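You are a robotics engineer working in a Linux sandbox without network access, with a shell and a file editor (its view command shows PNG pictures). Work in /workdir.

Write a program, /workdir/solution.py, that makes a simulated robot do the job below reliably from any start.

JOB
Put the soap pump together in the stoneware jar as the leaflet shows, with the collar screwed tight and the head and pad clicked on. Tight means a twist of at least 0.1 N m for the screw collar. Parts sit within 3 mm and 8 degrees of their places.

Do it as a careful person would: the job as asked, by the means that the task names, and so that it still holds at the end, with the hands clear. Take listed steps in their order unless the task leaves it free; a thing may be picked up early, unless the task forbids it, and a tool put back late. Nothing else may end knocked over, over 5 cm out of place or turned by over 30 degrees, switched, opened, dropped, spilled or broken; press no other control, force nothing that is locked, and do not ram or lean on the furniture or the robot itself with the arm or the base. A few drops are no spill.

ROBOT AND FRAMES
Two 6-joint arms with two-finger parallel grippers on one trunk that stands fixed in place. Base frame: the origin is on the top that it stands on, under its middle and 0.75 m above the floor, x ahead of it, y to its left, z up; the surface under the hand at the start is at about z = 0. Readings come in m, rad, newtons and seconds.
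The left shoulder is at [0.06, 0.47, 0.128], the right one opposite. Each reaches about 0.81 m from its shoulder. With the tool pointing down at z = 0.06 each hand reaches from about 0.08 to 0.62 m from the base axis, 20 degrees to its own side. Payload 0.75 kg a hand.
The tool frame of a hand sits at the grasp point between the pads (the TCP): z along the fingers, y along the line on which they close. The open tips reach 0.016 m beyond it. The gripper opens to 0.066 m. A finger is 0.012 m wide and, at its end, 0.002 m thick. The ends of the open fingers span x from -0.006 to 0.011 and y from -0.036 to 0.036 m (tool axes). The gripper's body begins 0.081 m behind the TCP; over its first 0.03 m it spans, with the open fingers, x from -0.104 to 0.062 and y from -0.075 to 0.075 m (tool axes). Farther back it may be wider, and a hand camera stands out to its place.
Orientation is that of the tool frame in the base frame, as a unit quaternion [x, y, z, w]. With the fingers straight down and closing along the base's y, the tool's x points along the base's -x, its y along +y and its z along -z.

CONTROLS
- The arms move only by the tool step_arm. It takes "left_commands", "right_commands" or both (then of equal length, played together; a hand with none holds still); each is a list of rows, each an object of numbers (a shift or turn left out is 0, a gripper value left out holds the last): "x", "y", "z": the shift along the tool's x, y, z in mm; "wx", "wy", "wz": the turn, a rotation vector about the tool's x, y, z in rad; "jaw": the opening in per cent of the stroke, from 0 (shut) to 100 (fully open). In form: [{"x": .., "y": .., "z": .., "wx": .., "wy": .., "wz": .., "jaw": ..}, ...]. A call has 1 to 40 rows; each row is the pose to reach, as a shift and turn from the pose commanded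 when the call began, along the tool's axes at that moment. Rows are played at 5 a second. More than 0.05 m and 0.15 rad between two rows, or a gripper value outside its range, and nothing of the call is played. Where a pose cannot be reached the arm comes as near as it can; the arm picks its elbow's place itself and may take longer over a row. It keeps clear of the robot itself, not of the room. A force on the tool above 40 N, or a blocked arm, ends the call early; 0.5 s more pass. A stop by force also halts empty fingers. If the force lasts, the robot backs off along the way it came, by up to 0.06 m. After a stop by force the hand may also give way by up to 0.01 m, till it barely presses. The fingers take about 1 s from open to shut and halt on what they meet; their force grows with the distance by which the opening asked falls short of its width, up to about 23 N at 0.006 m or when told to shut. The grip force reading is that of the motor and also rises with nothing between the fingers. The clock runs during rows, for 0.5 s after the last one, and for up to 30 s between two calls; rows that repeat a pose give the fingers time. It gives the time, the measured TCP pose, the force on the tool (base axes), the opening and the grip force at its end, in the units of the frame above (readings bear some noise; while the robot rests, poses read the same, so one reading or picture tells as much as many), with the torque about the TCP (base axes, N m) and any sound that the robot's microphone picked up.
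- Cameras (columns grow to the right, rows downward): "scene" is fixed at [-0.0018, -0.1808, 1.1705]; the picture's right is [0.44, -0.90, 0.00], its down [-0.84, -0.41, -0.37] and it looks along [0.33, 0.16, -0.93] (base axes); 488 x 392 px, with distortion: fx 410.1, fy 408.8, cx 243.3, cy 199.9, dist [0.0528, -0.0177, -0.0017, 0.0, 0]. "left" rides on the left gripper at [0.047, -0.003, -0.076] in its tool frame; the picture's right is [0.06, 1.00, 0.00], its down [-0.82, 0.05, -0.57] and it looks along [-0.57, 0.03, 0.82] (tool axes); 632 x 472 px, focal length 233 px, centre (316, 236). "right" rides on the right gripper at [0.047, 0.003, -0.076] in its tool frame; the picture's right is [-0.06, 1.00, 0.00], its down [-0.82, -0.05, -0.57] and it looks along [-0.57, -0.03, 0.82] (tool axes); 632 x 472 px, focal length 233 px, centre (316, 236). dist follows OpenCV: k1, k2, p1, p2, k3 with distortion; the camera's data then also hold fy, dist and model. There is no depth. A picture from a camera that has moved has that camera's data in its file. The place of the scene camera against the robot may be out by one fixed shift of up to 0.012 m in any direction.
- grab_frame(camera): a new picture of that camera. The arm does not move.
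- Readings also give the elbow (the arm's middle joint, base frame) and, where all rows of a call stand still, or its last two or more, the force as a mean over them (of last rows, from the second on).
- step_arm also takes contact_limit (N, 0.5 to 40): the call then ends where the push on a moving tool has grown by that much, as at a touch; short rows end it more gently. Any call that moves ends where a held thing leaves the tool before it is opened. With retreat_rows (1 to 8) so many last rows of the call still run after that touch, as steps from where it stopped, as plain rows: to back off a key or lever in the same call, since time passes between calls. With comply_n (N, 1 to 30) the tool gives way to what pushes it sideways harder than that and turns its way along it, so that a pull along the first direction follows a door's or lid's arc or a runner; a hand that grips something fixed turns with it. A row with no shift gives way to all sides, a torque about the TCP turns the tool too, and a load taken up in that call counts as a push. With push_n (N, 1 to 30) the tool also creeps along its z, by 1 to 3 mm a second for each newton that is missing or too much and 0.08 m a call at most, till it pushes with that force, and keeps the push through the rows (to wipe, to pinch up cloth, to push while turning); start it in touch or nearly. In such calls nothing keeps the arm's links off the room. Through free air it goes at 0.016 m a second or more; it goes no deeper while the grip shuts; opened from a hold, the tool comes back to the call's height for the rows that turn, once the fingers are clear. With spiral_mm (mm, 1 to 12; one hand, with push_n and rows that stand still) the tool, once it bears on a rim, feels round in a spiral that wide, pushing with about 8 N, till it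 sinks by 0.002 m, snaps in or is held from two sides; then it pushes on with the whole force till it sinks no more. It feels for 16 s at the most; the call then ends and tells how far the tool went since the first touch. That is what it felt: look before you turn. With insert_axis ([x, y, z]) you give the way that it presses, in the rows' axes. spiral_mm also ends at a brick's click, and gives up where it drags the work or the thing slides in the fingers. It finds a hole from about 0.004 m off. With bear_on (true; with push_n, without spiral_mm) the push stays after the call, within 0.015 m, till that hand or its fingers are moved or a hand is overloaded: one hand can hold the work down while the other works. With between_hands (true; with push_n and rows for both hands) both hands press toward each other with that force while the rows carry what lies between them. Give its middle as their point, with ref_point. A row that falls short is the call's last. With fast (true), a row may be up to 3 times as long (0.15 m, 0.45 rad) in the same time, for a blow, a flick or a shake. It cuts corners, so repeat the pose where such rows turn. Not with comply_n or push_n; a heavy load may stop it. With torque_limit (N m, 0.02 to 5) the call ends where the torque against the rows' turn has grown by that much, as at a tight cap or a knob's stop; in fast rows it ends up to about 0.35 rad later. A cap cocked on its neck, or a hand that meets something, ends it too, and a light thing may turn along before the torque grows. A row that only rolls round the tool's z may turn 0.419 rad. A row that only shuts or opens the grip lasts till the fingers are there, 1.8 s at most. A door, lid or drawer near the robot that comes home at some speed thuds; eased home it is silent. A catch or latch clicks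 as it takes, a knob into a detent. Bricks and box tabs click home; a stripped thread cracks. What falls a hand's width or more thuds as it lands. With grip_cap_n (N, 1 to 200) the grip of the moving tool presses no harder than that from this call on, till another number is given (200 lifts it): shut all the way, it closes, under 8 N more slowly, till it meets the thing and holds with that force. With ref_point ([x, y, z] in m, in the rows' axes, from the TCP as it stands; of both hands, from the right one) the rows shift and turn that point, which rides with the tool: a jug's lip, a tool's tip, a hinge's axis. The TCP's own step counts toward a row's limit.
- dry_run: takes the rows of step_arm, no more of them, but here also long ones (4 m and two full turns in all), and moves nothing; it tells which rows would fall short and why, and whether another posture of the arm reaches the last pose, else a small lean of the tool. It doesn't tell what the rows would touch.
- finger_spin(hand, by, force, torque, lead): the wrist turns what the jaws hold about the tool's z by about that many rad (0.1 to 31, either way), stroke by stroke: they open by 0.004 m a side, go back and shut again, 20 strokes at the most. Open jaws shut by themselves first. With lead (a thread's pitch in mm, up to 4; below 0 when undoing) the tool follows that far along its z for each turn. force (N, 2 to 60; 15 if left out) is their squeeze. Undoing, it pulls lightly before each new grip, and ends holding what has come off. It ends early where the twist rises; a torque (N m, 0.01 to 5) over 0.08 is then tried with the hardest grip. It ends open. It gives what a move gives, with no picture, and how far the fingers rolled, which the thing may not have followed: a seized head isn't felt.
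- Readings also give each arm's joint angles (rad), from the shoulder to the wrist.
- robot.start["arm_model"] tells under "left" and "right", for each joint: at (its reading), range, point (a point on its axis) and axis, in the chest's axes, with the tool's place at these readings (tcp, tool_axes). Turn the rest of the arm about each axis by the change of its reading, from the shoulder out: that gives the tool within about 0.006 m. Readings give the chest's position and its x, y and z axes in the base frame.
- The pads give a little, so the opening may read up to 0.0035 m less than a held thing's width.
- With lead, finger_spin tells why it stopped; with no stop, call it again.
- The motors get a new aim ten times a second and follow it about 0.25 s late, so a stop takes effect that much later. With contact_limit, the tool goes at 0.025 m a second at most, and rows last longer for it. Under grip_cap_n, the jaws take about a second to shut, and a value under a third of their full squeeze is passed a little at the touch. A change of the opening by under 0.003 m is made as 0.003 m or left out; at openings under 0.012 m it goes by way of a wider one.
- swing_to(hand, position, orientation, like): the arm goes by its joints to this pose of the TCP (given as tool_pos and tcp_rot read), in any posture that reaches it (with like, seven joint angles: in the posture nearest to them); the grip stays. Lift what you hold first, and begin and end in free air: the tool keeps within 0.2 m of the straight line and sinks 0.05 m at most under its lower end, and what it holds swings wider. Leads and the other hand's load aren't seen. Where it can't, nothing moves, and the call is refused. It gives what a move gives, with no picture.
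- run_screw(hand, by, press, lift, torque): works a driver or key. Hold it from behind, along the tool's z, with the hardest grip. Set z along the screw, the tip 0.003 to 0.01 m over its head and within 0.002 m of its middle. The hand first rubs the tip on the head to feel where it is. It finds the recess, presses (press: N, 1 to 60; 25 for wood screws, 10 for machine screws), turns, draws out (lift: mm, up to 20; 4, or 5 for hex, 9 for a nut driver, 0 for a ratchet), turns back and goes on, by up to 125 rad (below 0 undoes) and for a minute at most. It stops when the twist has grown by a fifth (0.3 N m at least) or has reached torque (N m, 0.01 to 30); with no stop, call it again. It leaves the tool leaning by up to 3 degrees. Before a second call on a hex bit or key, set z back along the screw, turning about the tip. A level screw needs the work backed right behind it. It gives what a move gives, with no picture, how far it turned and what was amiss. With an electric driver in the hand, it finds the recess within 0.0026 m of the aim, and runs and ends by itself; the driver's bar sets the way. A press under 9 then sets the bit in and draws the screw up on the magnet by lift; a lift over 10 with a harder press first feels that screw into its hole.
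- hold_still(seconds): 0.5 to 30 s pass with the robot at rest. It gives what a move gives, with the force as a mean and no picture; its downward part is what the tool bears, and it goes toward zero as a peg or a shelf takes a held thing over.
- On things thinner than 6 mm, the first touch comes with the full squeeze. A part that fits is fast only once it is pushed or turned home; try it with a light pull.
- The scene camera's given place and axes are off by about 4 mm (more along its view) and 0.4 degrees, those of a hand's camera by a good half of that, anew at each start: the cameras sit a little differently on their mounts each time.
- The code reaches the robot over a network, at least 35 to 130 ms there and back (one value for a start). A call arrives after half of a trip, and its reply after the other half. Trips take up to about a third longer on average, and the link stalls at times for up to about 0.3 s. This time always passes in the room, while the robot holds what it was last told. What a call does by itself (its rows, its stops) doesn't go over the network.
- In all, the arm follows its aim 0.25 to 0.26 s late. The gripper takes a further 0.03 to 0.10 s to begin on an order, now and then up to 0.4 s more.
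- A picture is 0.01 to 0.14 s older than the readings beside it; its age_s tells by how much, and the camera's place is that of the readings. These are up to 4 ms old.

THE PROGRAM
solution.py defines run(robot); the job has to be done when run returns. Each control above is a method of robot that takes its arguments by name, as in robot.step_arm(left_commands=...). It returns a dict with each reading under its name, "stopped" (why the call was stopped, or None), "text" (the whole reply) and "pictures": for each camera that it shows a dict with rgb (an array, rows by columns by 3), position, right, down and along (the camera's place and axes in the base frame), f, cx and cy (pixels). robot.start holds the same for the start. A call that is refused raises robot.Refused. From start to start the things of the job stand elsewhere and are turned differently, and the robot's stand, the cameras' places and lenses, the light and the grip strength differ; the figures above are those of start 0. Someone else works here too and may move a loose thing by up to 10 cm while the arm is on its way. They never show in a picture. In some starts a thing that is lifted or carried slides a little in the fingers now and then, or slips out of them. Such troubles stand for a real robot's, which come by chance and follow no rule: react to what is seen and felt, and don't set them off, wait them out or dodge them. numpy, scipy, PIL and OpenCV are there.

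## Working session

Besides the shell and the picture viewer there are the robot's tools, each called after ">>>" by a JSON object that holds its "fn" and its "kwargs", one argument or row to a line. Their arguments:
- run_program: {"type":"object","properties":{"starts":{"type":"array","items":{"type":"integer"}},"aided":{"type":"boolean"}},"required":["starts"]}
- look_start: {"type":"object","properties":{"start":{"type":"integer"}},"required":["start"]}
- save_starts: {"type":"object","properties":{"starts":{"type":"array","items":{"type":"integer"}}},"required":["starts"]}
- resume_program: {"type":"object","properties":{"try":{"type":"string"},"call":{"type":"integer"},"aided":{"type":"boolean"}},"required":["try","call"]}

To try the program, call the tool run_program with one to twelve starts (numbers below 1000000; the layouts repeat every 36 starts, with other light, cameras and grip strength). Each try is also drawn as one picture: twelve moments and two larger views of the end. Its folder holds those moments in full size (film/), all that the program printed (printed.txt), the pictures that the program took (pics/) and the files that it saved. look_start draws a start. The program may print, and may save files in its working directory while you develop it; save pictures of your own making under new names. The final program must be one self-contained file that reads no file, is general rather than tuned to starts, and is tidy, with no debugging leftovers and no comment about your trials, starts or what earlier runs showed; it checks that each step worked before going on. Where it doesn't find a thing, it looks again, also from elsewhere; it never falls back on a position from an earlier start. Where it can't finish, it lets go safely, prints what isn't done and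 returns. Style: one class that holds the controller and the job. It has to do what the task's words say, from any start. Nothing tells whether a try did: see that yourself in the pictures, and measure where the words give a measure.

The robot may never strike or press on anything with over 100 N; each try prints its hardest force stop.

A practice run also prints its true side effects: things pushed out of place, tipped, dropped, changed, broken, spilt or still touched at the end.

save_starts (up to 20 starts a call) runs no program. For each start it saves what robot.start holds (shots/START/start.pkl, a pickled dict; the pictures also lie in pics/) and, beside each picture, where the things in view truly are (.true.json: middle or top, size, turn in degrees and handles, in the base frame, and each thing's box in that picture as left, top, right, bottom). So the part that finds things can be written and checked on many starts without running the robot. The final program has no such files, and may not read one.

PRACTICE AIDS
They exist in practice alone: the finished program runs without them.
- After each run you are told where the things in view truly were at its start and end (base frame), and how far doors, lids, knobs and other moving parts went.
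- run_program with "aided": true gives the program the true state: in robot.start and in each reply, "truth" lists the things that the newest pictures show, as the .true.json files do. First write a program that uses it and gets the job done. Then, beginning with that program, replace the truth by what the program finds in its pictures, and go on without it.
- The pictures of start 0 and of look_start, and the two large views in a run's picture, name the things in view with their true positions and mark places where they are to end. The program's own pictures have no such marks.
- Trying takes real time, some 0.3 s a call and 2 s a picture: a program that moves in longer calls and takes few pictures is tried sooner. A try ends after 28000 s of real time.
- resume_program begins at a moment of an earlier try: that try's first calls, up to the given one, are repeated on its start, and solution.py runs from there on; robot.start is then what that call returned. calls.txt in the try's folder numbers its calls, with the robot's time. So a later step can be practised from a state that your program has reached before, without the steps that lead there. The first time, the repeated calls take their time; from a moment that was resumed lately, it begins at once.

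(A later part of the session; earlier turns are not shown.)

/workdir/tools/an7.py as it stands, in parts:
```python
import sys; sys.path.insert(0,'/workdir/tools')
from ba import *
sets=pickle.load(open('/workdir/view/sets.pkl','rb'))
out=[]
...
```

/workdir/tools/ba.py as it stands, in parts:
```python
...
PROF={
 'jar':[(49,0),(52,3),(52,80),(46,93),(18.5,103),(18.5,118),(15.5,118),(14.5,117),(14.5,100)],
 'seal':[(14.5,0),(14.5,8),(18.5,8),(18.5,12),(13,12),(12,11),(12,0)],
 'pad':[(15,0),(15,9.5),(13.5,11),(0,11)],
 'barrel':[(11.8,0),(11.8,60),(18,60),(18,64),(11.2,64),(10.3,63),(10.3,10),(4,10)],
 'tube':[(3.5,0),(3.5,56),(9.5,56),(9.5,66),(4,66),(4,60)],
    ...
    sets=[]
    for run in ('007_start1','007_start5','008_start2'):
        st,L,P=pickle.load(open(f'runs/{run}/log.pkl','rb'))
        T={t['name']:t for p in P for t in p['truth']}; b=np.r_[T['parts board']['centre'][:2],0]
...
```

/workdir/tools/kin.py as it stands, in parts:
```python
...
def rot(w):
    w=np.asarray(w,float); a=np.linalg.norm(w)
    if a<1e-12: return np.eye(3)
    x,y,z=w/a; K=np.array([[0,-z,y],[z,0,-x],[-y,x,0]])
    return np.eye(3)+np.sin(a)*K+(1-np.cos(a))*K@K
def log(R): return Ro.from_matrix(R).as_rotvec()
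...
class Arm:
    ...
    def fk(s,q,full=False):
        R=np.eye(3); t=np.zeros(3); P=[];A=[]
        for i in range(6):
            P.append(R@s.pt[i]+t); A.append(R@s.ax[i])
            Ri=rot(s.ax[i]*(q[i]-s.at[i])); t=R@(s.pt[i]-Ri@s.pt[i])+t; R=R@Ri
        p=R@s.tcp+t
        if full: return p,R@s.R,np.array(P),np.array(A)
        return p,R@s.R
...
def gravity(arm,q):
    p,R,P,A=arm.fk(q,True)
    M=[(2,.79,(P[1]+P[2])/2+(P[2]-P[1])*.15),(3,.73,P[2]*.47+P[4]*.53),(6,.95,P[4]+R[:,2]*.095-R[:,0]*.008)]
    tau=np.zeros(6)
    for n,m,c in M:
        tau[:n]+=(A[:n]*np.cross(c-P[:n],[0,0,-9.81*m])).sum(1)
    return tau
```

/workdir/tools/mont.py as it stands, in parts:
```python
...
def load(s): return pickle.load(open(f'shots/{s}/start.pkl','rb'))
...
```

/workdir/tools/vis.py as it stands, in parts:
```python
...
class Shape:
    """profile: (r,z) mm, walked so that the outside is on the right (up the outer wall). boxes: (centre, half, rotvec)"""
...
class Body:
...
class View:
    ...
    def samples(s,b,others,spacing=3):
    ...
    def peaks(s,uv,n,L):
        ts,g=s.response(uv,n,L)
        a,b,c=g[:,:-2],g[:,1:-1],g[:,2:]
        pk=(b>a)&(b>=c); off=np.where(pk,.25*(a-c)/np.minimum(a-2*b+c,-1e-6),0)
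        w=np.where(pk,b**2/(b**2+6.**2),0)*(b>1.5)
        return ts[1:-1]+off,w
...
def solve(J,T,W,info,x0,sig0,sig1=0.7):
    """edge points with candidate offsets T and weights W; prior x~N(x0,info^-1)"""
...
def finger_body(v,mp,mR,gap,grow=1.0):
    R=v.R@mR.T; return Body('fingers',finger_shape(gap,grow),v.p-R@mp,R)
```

View /workdir/view/a.png

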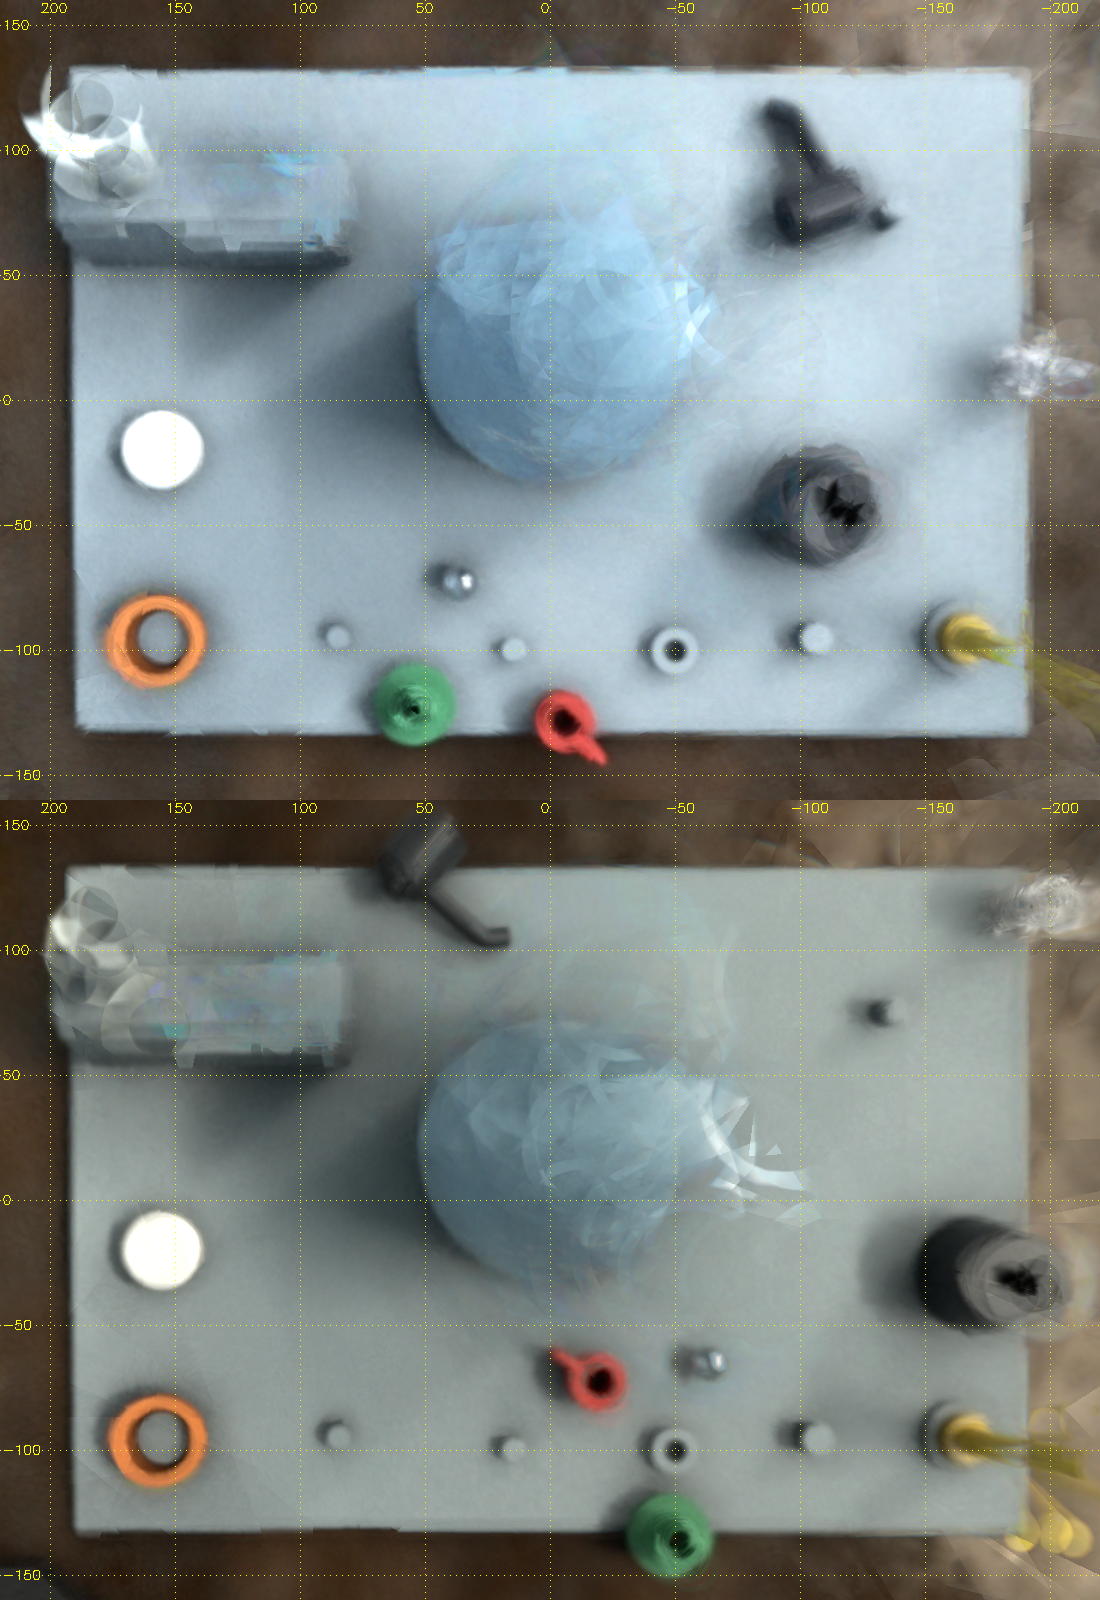

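```bash
cd /workdir; cat >> tools/vis.py <<'E'
from kin import gravity
NX=32
SD=np.r_[[.02,.01,.01,.04,.04,.04], [.001,.002,.01,.01],[.01]*3,[.01]*3,[.002]*3,[.004]*3,[.002]*6,[.001]*4]
def kmodel(arm,x,q,mp,mR,jac=False):
    g=gravity(arm,q); dq=x[:6].copy(); dq[1:5]+=x[6:10]*g[1:5]+x[28:32]*np.tanh(g[1:5]/.05)
    p,R,P,A=arm.fk(q+dq,True); L=np.diff(np.vstack([P,p]),axis=0)[[1,2,3]]; L=np.vstack([(P[2]-P[1])/.306,(P[4]-P[2])/.3,A[1],np.cross(A[1],P[2]-P[1])/.306,np.cross(A[1],P[4]-P[2])/.3,np.cross(A[1],[0,0,1])])
    p=p+x[22:28]@L
    B=rot(x[10:13]); o=arm.pt[1]; p=B@(p-o)+o+x[13:16]; R=B@R; P=(P-o)@B.T+o+x[13:16]; A=A@B.T
    c=p+R@(mp+x[16:19]); Rc=R@rot(x[19:22])@mR
    if not jac: return c,Rc
    J=np.zeros((6,NX)); J[:3,:6]=np.cross(A,c-P).T; J[3:,:6]=A.T; J[:,6:10]=J[:,1:5]*g[1:5]; J[:,28:32]=J[:,1:5]*np.tanh(g[1:5]/.05)
    J[:3,10:13]=np.cross(np.eye(3),c-o).T; J[3:,10:13]=np.eye(3); J[:3,13:16]=np.eye(3); J[:3,16:19]=R; J[3:,19:22]=R; J[:3,22:28]=L.T
    return c,Rc,J
def kfit(arm,V,mp,mR,sd=SD,noise=(.0004,.0015)):
    x=np.zeros(NX)
    for it in range(6):
        H=np.diag(1/sd**2); b=-H@x; E=[]
        for v in V:
            c,Rc,J=kmodel(arm,x,v.pic['q'],mp,mR,True); e=np.r_[v.p-c,log(v.R@Rc.T)]; E.append(e)
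            W=np.linalg.inv(np.linalg.inv(v.H+np.eye(6)*1e2)*4+np.diag(np.repeat(noise,3)**2))
            if it>1: W=W/(1+e@W@e/12)
            H=H+J.T@W@J; b=b+J.T@W@e
        x=x+np.linalg.solve(H,b)
    return x,np.array(E)
E
cat > tools/ba2.py <<'E'
import sys; sys.path.insert(0,'/workdir/tools')
from ba import *
from kin import *
import json
sets=pickle.load(open('/workdir/view/sets.pkl','rb'))
PR=dict(PROF); PR.update(pegA=[(4.5,0),(4.5,6),(0,6)],pegB=[(4.5,0),(4.5,6),(0,6)],seat=[(9,0),(9,5),(4.5,5),(4.5,0)],pegC=[(6,0),(6,6),(0,6)],cup=[(15,0),(15,4),(11,4),(11,0)],pegD=[(4.5,0),(4.5,8),(0,8)])
PR['jar']=[(49,0),(52,3),(52,84),(47,95),(18.5,105),(18.5,118),(15.7,118),(14.7,117),(14.7,102)]
PR['tube']=[(3.8,0),(3.8,56),(9.5,56),(9.5,66),(4,66),(4,60)]
PEG=dict(pegA=(-95,85),pegB=(-100,15),seat=(-100,-50),pegC=(-95,-105),cup=(-95,-165),pegD=(75,-130))
arms=[]
for run,B,V,mp,mR in sets:
    arms.append(Arm(pickle.load(open(f'runs/{run}/log.pkl','rb'))[0]))
    for n,xy in PEG.items(): B.append(Body(n,None,B[0].p+np.r_[xy,7]*1e-3))
    sl=[b for b in B if b.name=='sleeve'][0]; a=np.radians({'007_start1':-47,'007_start5':146,'008_start2':165}[run]); sl.p[:2]-=.0055*np.array([np.sin(a),-np.cos(a)])
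SH={n:Shape(p) for n,p in PR.items()}; SH['board']=sets[0][1][0].shape; SH['rack']=Shape(boxes=[((0,0,18),(20,52,18),(0,0,0))])
for run,B,V,mp,mR in sets:
    for b in B: b.shape=SH[b.name]
keys={};val=[];sd=[]
def K(k,s):
    if k not in keys: keys[k]=len(keys); val.append(0.); sd.append(s)
    return keys[k]
IDX={}
for n,p in PR.items():
    p=np.array(p,float); ir=[];iz=[]
    for i,(r,z) in enumerate(p):
        ir.append(ir[-1] if i and r==p[i-1][0] else K((n,'r',i),1e-7 if r==0 else .0002 if r==p[:,0].max() and n not in PEG else .003))
        iz.append(iz[-1] if i and z==p[i-1][1] else K((n,'z',i),1e-7 if z==0 else .0002 if z==p[:,1].max() and n not in PEG else .003))
    IDX[n]=(np.array(ir),np.array(iz))
for n in ('board','rack'): IDX[n]=[K((n,k),.002 if n=='rack' else .0005) for k in 'xyz']
for si,(run,B,V,mp,mR) in enumerate(sets):
    for b in B: b.idx=[K((b.name,'pos',k,si if b.name in('guide','sleeve','collar') else 0),1e-7 if b.name=='board' else .002 if b.name in('guide','sleeve','collar','pegA','pegB','pegC','pegD','seat','rack') else .0003) for k in 'xy']
N=len(keys); val=np.array(val); sd=np.array(sd)
for it,Ls in enumerate((10,8,6,5,4,3,3,3)):
    Hs=np.diag(1/sd**2); bs=-Hs@val; back=[]
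    for (run,B,V,mp,mR),arm in zip(sets,arms):
        x,E=kfit(arm,V,mp,mR)
        if it in(0,7): print(run,'mad',np.median(np.abs(E),0)*1.48e3,'q',np.mean([v.q for v in V],0),'\n',x*1e3)
        for v in V:
            c,Rc=kmodel(arm,x,v.pic['q'],mp,mR)
            if it<2: v.p,v.R=c,Rc
            info=np.diag(1/np.repeat([.001,.004],3)**2); occ=B+[finger_body(v,mp,mR,v.gap)]; Js=[];S=[]
            for b in B:
                P,uv,n,G,Kk=v.samples(b,occ); J=np.zeros((len(P),N)); l=P-b.p; ar=np.arange(len(P))
                J[:,b.idx]=G[:,:2]
                if b.name in PR:
                    ir,iz=IDX[b.name]; gr=(G[:,:2]*l[:,:2]).sum(1)/np.hypot(l[:,0],l[:,1]); i0=Kk%100; i1=i0+(Kk>=100); pz=b.shape.prof[:,1]
                    f=np.where(Kk>=100,(l[:,2]-pz[i0])/np.where(Kk>=100,pz[i1]-pz[i0],1),0)
                    for ii,ww in((i0,1-f),(i1,f)): np.add.at(J,(ar,ir[ii]),gr*ww); np.add.at(J,(ar,iz[ii]),G[:,2]*ww)
                else:
                    cc,h,_=b.shape.boxes[0]; m=(l-cc)/h
                    for k in (0,1): J[:,IDX[b.name][k]]=G[:,k]*np.sign(m[:,k])*(abs(m[:,k])>.9999)
                    J[:,IDX[b.name][2]]=G[:,2]*(m[:,2]>.9999)
                Js.append(J); S.append((P,uv,n,G))
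            P,uv,n,G=[np.concatenate(a) for a in zip(*S)]; Jsh=np.vstack(Js); T,W=v.peaks(uv,n,Ls); Jc=-np.c_[G,np.cross(P-v.p,G)]
            x0=np.r_[c-v.p,log(Rc@v.R.T)]
            xc,H,w,r=solve(Jc,T,W,info,x0,Ls/2,max(.7,Ls/4)); v.H=H; v.q=(w.mean(),np.sqrt((w*r*r).sum()/w.sum()))
            v.p=v.p+xc[:3]; v.R=rot(xc[3:])@v.R
            Hcc=(Jc*w[:,None]).T@Jc+info; Hcs=(Jc*w[:,None]).T@Jsh; bc=Jc.T@(w*r)+info@(x0-xc); M=np.linalg.solve(Hcc,np.c_[Hcs,bc])
            Hs+=(Jsh*w[:,None]).T@Jsh-Hcs.T@M[:,:-1]; bs+=Jsh.T@(w*r)-Hcs.T@M[:,-1]; back.append((v,M))
    d=np.linalg.solve(Hs,bs)*1.3; val+=d
    for v,M in back:
        e=M[:,-1]-M[:,:-1]@d; v.p=v.p+e[:3]; v.R=rot(e[3:])@v.R
    for n in PR: SH[n].prof+=np.c_[d[IDX[n][0]],d[IDX[n][1]]]
    for n in ('board','rack'):
        c,h,R=SH[n].boxes[0]; e=d[IDX[n]]; SH[n].boxes[0]=(c+[0,0,e[2]/2],h+e*[1,1,.5],R)
    for run,B,V,mp,mR in sets:
        for b in B: b.p[:2]+=d[b.idx]
for n in PR: print(n,(SH[n].prof*1e3).round(1).tolist())
for n in ('board','rack'): print(n,SH[n].boxes[0][1]*1e3)
print({b.name:((b.p-sets[2][1][0].p)[:2]*1e3).round(1).tolist() for b in sets[2][1]})
pickle.dump(sets,open('/workdir/view/sets2.pkl','wb'))
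E
time python3 tools/ba2.py
```

```text
007_start1 mad [0.7  0.54 0.51 2.45 2.76 1.4 ] q [  0.76   0.61 660.81] 
 [ -3.34   0.73   1.72  14.05 -12.78 -13.07   0.45  -0.56  -3.33  -3.9   -7.19  -2.96   0.84  -2.82   2.04  -3.8   -0.64  -0.17  -0.78   0.51  -2.52   0.19   0.91   1.35  -1.03  -0.14   0.25  -0.49
   0.01   0.02  -0.79  -0.44]
007_start5 mad [0.55 0.63 0.66 2.05 2.32 1.59] q [  0.75   0.62 639.16] 
 [ -7.8   -1.77   4.34  35.18  43.3    4.46   0.33  -0.07   1.54  -0.18 -10.75  -1.09   1.95   9.42   3.34  -1.32  -0.78  -0.33   0.39   0.97  -1.05   0.09   0.5   -0.08  -0.33  -0.67   0.21   1.38
  -0.02   0.04   0.08  -0.02]
008_start2 mad [0.69 1.36 1.   7.98 5.32 2.95] q [  0.79   0.54 484.79] 
 [ 10.99   1.15   3.56 -43.27  21.99  15.42  -1.29  -1.91  -3.26  -6.17   9.48   9.98  -2.75   6.58  -2.61  -2.39  -0.63   0.09  -0.06   2.64  -3.1   -0.43   1.06  -1.04   0.02  -0.27  -1.23  -2.96
   0.01   0.04  -0.26   0.18]
007_start1 mad [0.18 0.2  0.34 0.7  0.91 0.92] q [0.84 0.45] 
 [ -3.73  -0.27   0.34  16.61 -16.38 -13.32  -0.25   0.16   1.74   3.43   0.08   1.12   0.93  -2.14   1.64  -0.65  -1.41   0.07   0.7    1.77   0.1    0.13   0.2   -0.29  -0.39  -0.08  -0.59  -0.22
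  -0.     0.    -0.35  -0.41]
007_start5 mad [0.26 0.18 0.33 1.01 0.92 0.97] q [0.83 0.47] 
 [-7.49 -3.28  2.13 36.59 40.29  4.41 -0.17  0.19  0.87  1.16 -5.02  3.94  1.87  9.73  3.31  0.06 -1.37 -0.1   0.38  1.68  1.01 -0.01 -0.1  -0.43  0.26 -0.6   0.03  0.   -0.03  0.02  0.25 -0.11]
008_start2 mad [0.19 0.34 0.36 1.65 1.84 1.66] q [0.86 0.43] 
 [ 12.23  -4.42   3.07 -43.99  19.72  17.91  -0.27  -0.26  -1.87  -0.65   5.37   6.65  -3.06   5.77  -1.28  -0.2   -1.29   0.23   0.87   2.74   0.56  -0.28   0.75   0.7    0.14  -0.97  -0.53  -1.34
  -0.04   0.03   0.39  -0.23]
jar [[48.1, 0.0], [52.1, 4.8], [52.1, 83.6], [46.1, 97.1], [18.6, 104.1], [18.6, 117.8], [14.8, 117.8], [14.8, 117.5], [14.8, 97.9]]
seal [[13.7, -0.0], [13.7, 8.5], [18.4, 8.5], [18.4, 11.4], [12.8, 11.4], [12.8, 10.7], [12.8, 0.0]]
pad [[15.1, 0.0], [15.1, 9.2], [15.1, 9.3], [0.0, 9.3]]
barrel [[12.6, -0.0], [12.6, 60.3], [18.3, 60.3], [18.3, 63.7], [10.0, 63.7], [10.2, 62.6], [10.2, 10.0], [4.0, 10.0]]
tube [[4.0, 0.0], [4.0, 57.9], [9.6, 57.9], [9.6, 66.0], [3.9, 66.0], [3.9, 64.7]]
piston [[9.9, 0.0], [9.9, 9.9], [5.5, 9.9], [5.5, 61.8], [5.4, 61.9], [0.0, 61.9]]
guide [[9.4, 0.0], [9.4, 5.0], [16.0, 5.0], [16.0, 8.8], [9.8, 8.8], [9.8, 17.6], [9.6, 18.8], [5.9, 18.8], [5.9, 0.0]]
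sleeve [[11.0, 0.0], [11.0, 14.0], [5.9, 14.0], [5.9, 0.0]]
collar [[22.0, -0.0], [22.0, 27.2], [9.6, 27.2], [9.6, 27.3]]
pegA [[4.3, -0.0], [4.3, 4.7], [0.0, 4.7]]
pegB [[4.4, -0.0], [4.4, 5.1], [0.0, 5.1]]
seat [[8.9, -0.0], [8.9, 5.9], [4.4, 5.9], [4.4, 0.0]]
pegC [[6.1, -0.0], [6.1, 9.1], [0.0, 9.1]]
cup [[14.2, -0.0], [14.2, 4.5], [9.9, 4.5], [9.9, 0.0]]
pegD [[3.7, 0.0], [3.7, 2.2], [0.0, 2.2]]
board [135.21 195.26   2.63]
rack [19.94 52.55 17.73]
{'board': [0.0, 0.0], 'jar': [20.0, 0.3], 'seal': [-95.2, 155.4], 'pad': [-20.1, 155.3], 'barrel': [75.0, 160.4], 'tube': [75.0, 100.4], 'piston': [-95.2, -165.0], 'guide': [-95.2, 85.5], 'sleeve': [-132.4, 3.4], 'collar': [133.1, -12.0], 'rack': [74.9, 132.9], 'pegA': [-94.9, 85.1], 'pegB': [-99.8, 15.0], 'seat': [-100.2, -49.7], 'pegC': [-95.1, -105.0], 'cup': [-95.4, -164.6], 'pegD': [74.2, -132.6]}
real	0m32.414s
user	0m49.744s
sys	0m1.542s
```

```bash
cd /workdir; ls; wc -l tools/*.py; cat solution.py
```

```text
pics
runs
shots
solution.py
start0
tools
view
   13 tools/an1.py
   17 tools/an2.py
   17 tools/an3.py
   12 tools/an4.py
   54 tools/an5.py
   31 tools/an6.py
   17 tools/an7.py
   44 tools/ba.py
   71 tools/ba2.py
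   57 tools/dev.py
   42 tools/kin.py
    7 tools/mont.py
   14 tools/tab.py
   16 tools/tri.py
  182 tools/vis.py
  594 total
import sys,time,json; sys.path.insert(0,'/workdir/tools')
from dev import *
def run(robot):
    c=C(robot); rng=np.random.default_rng(1)
    T={t['name']:t for t in robot.start['truth']}
    parts=['neck seal','pump barrel','dip tube','valve ball','pump spring','piston','guide ring','lock sleeve','screw collar','spout head','thumb pad']
    obs=[(T[n]['centre'][0],T[n]['centre'][1],0.035 if n=='spout head' else 0.022,T[n]['foot_top_z'][1]) for n in parts]
    obs+=[(.38,.17,.052,.125),(.399,.446,.02,.12),(.461,.436,.02,.13),(.558,.451,.04,.175),(.5,-.12,.03,.06),(.8,.3,.22,.3)]
    c.swing((.3,.2,0.25),down(-0.5,-.2))
    for j in (75,50,25,0,100):
        c.play([c.qc]*7,jaw=j); c.pic(tag='jaw%d'%j)
    tg=[(n,np.array(T[n]['centre'])) for n in parts]+[('jar',np.array([.38,.17,.115]))]
    tg[1][1][2]=tg[2][1][2]=.06
    for n,t in tg:
        got=[]
        for el in ([85,50,25,25] if n in('jar','spout head','screw collar') else [80,45,25]):
            best=None
            for k in range(2500):
                az=rng.uniform(-np.pi,np.pi); e=np.radians(el+rng.uniform(-5,15)); d=np.array([np.cos(az)*np.cos(e),np.sin(az)*np.cos(e),np.sin(e)])
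                R=rot(np.r_[rng.uniform(-.7,.7,2),0])@down(rng.uniform(-2.5,1.2))
                dist=rng.uniform(.07,.15); cam=t+d*dist; p=cam-R@[.047,0,-.076]
                X=(t-cam)@R; u=X[1]/(X@[-.57,0,.82]); v=(X@[-.82,0,-.57])/(X@[-.57,0,.82])
                if X@[-.57,0,.82]<=0 or not((abs(u)<.9 and -.8<v<-.3) or (abs(u)<.2 and -.5<v<.5)): continue
                if best and dist>best[0]: continue
                if any(np.dot(d,g)>.85 for g in got): continue
                if min(clear(p+[0,0,h],R,obs) for h in (0,.03,.06,.1))<.018: continue
                q0=[-np.arctan2(p[1]-0.47,p[0]-0.06),0.2,1.3,0,1.6,0]
                up=np.r_[p[:2],max(.22,p[2])]
                q=c.arm.ik(p,R,q0); q2=c.arm.ik(up,R,q)
                if not all(c.ok(a) and abs(a[3])<1.3 and a[4]>.4 and np.linalg.norm(c.arm.fk(a)[0]-b)<1e-4 for a,b in((q,p),(q2,up))): continue
                best=(dist,p,R,up,q2,d)
            if not best: print('none',n,el); continue
            dist,p,R,up,q2,d=best; got.append(d)
            c.jmove(q2); c.move(p+[0,0,.008],R); c.pic(tag=n); c.move(up,R)
    c.save()
```

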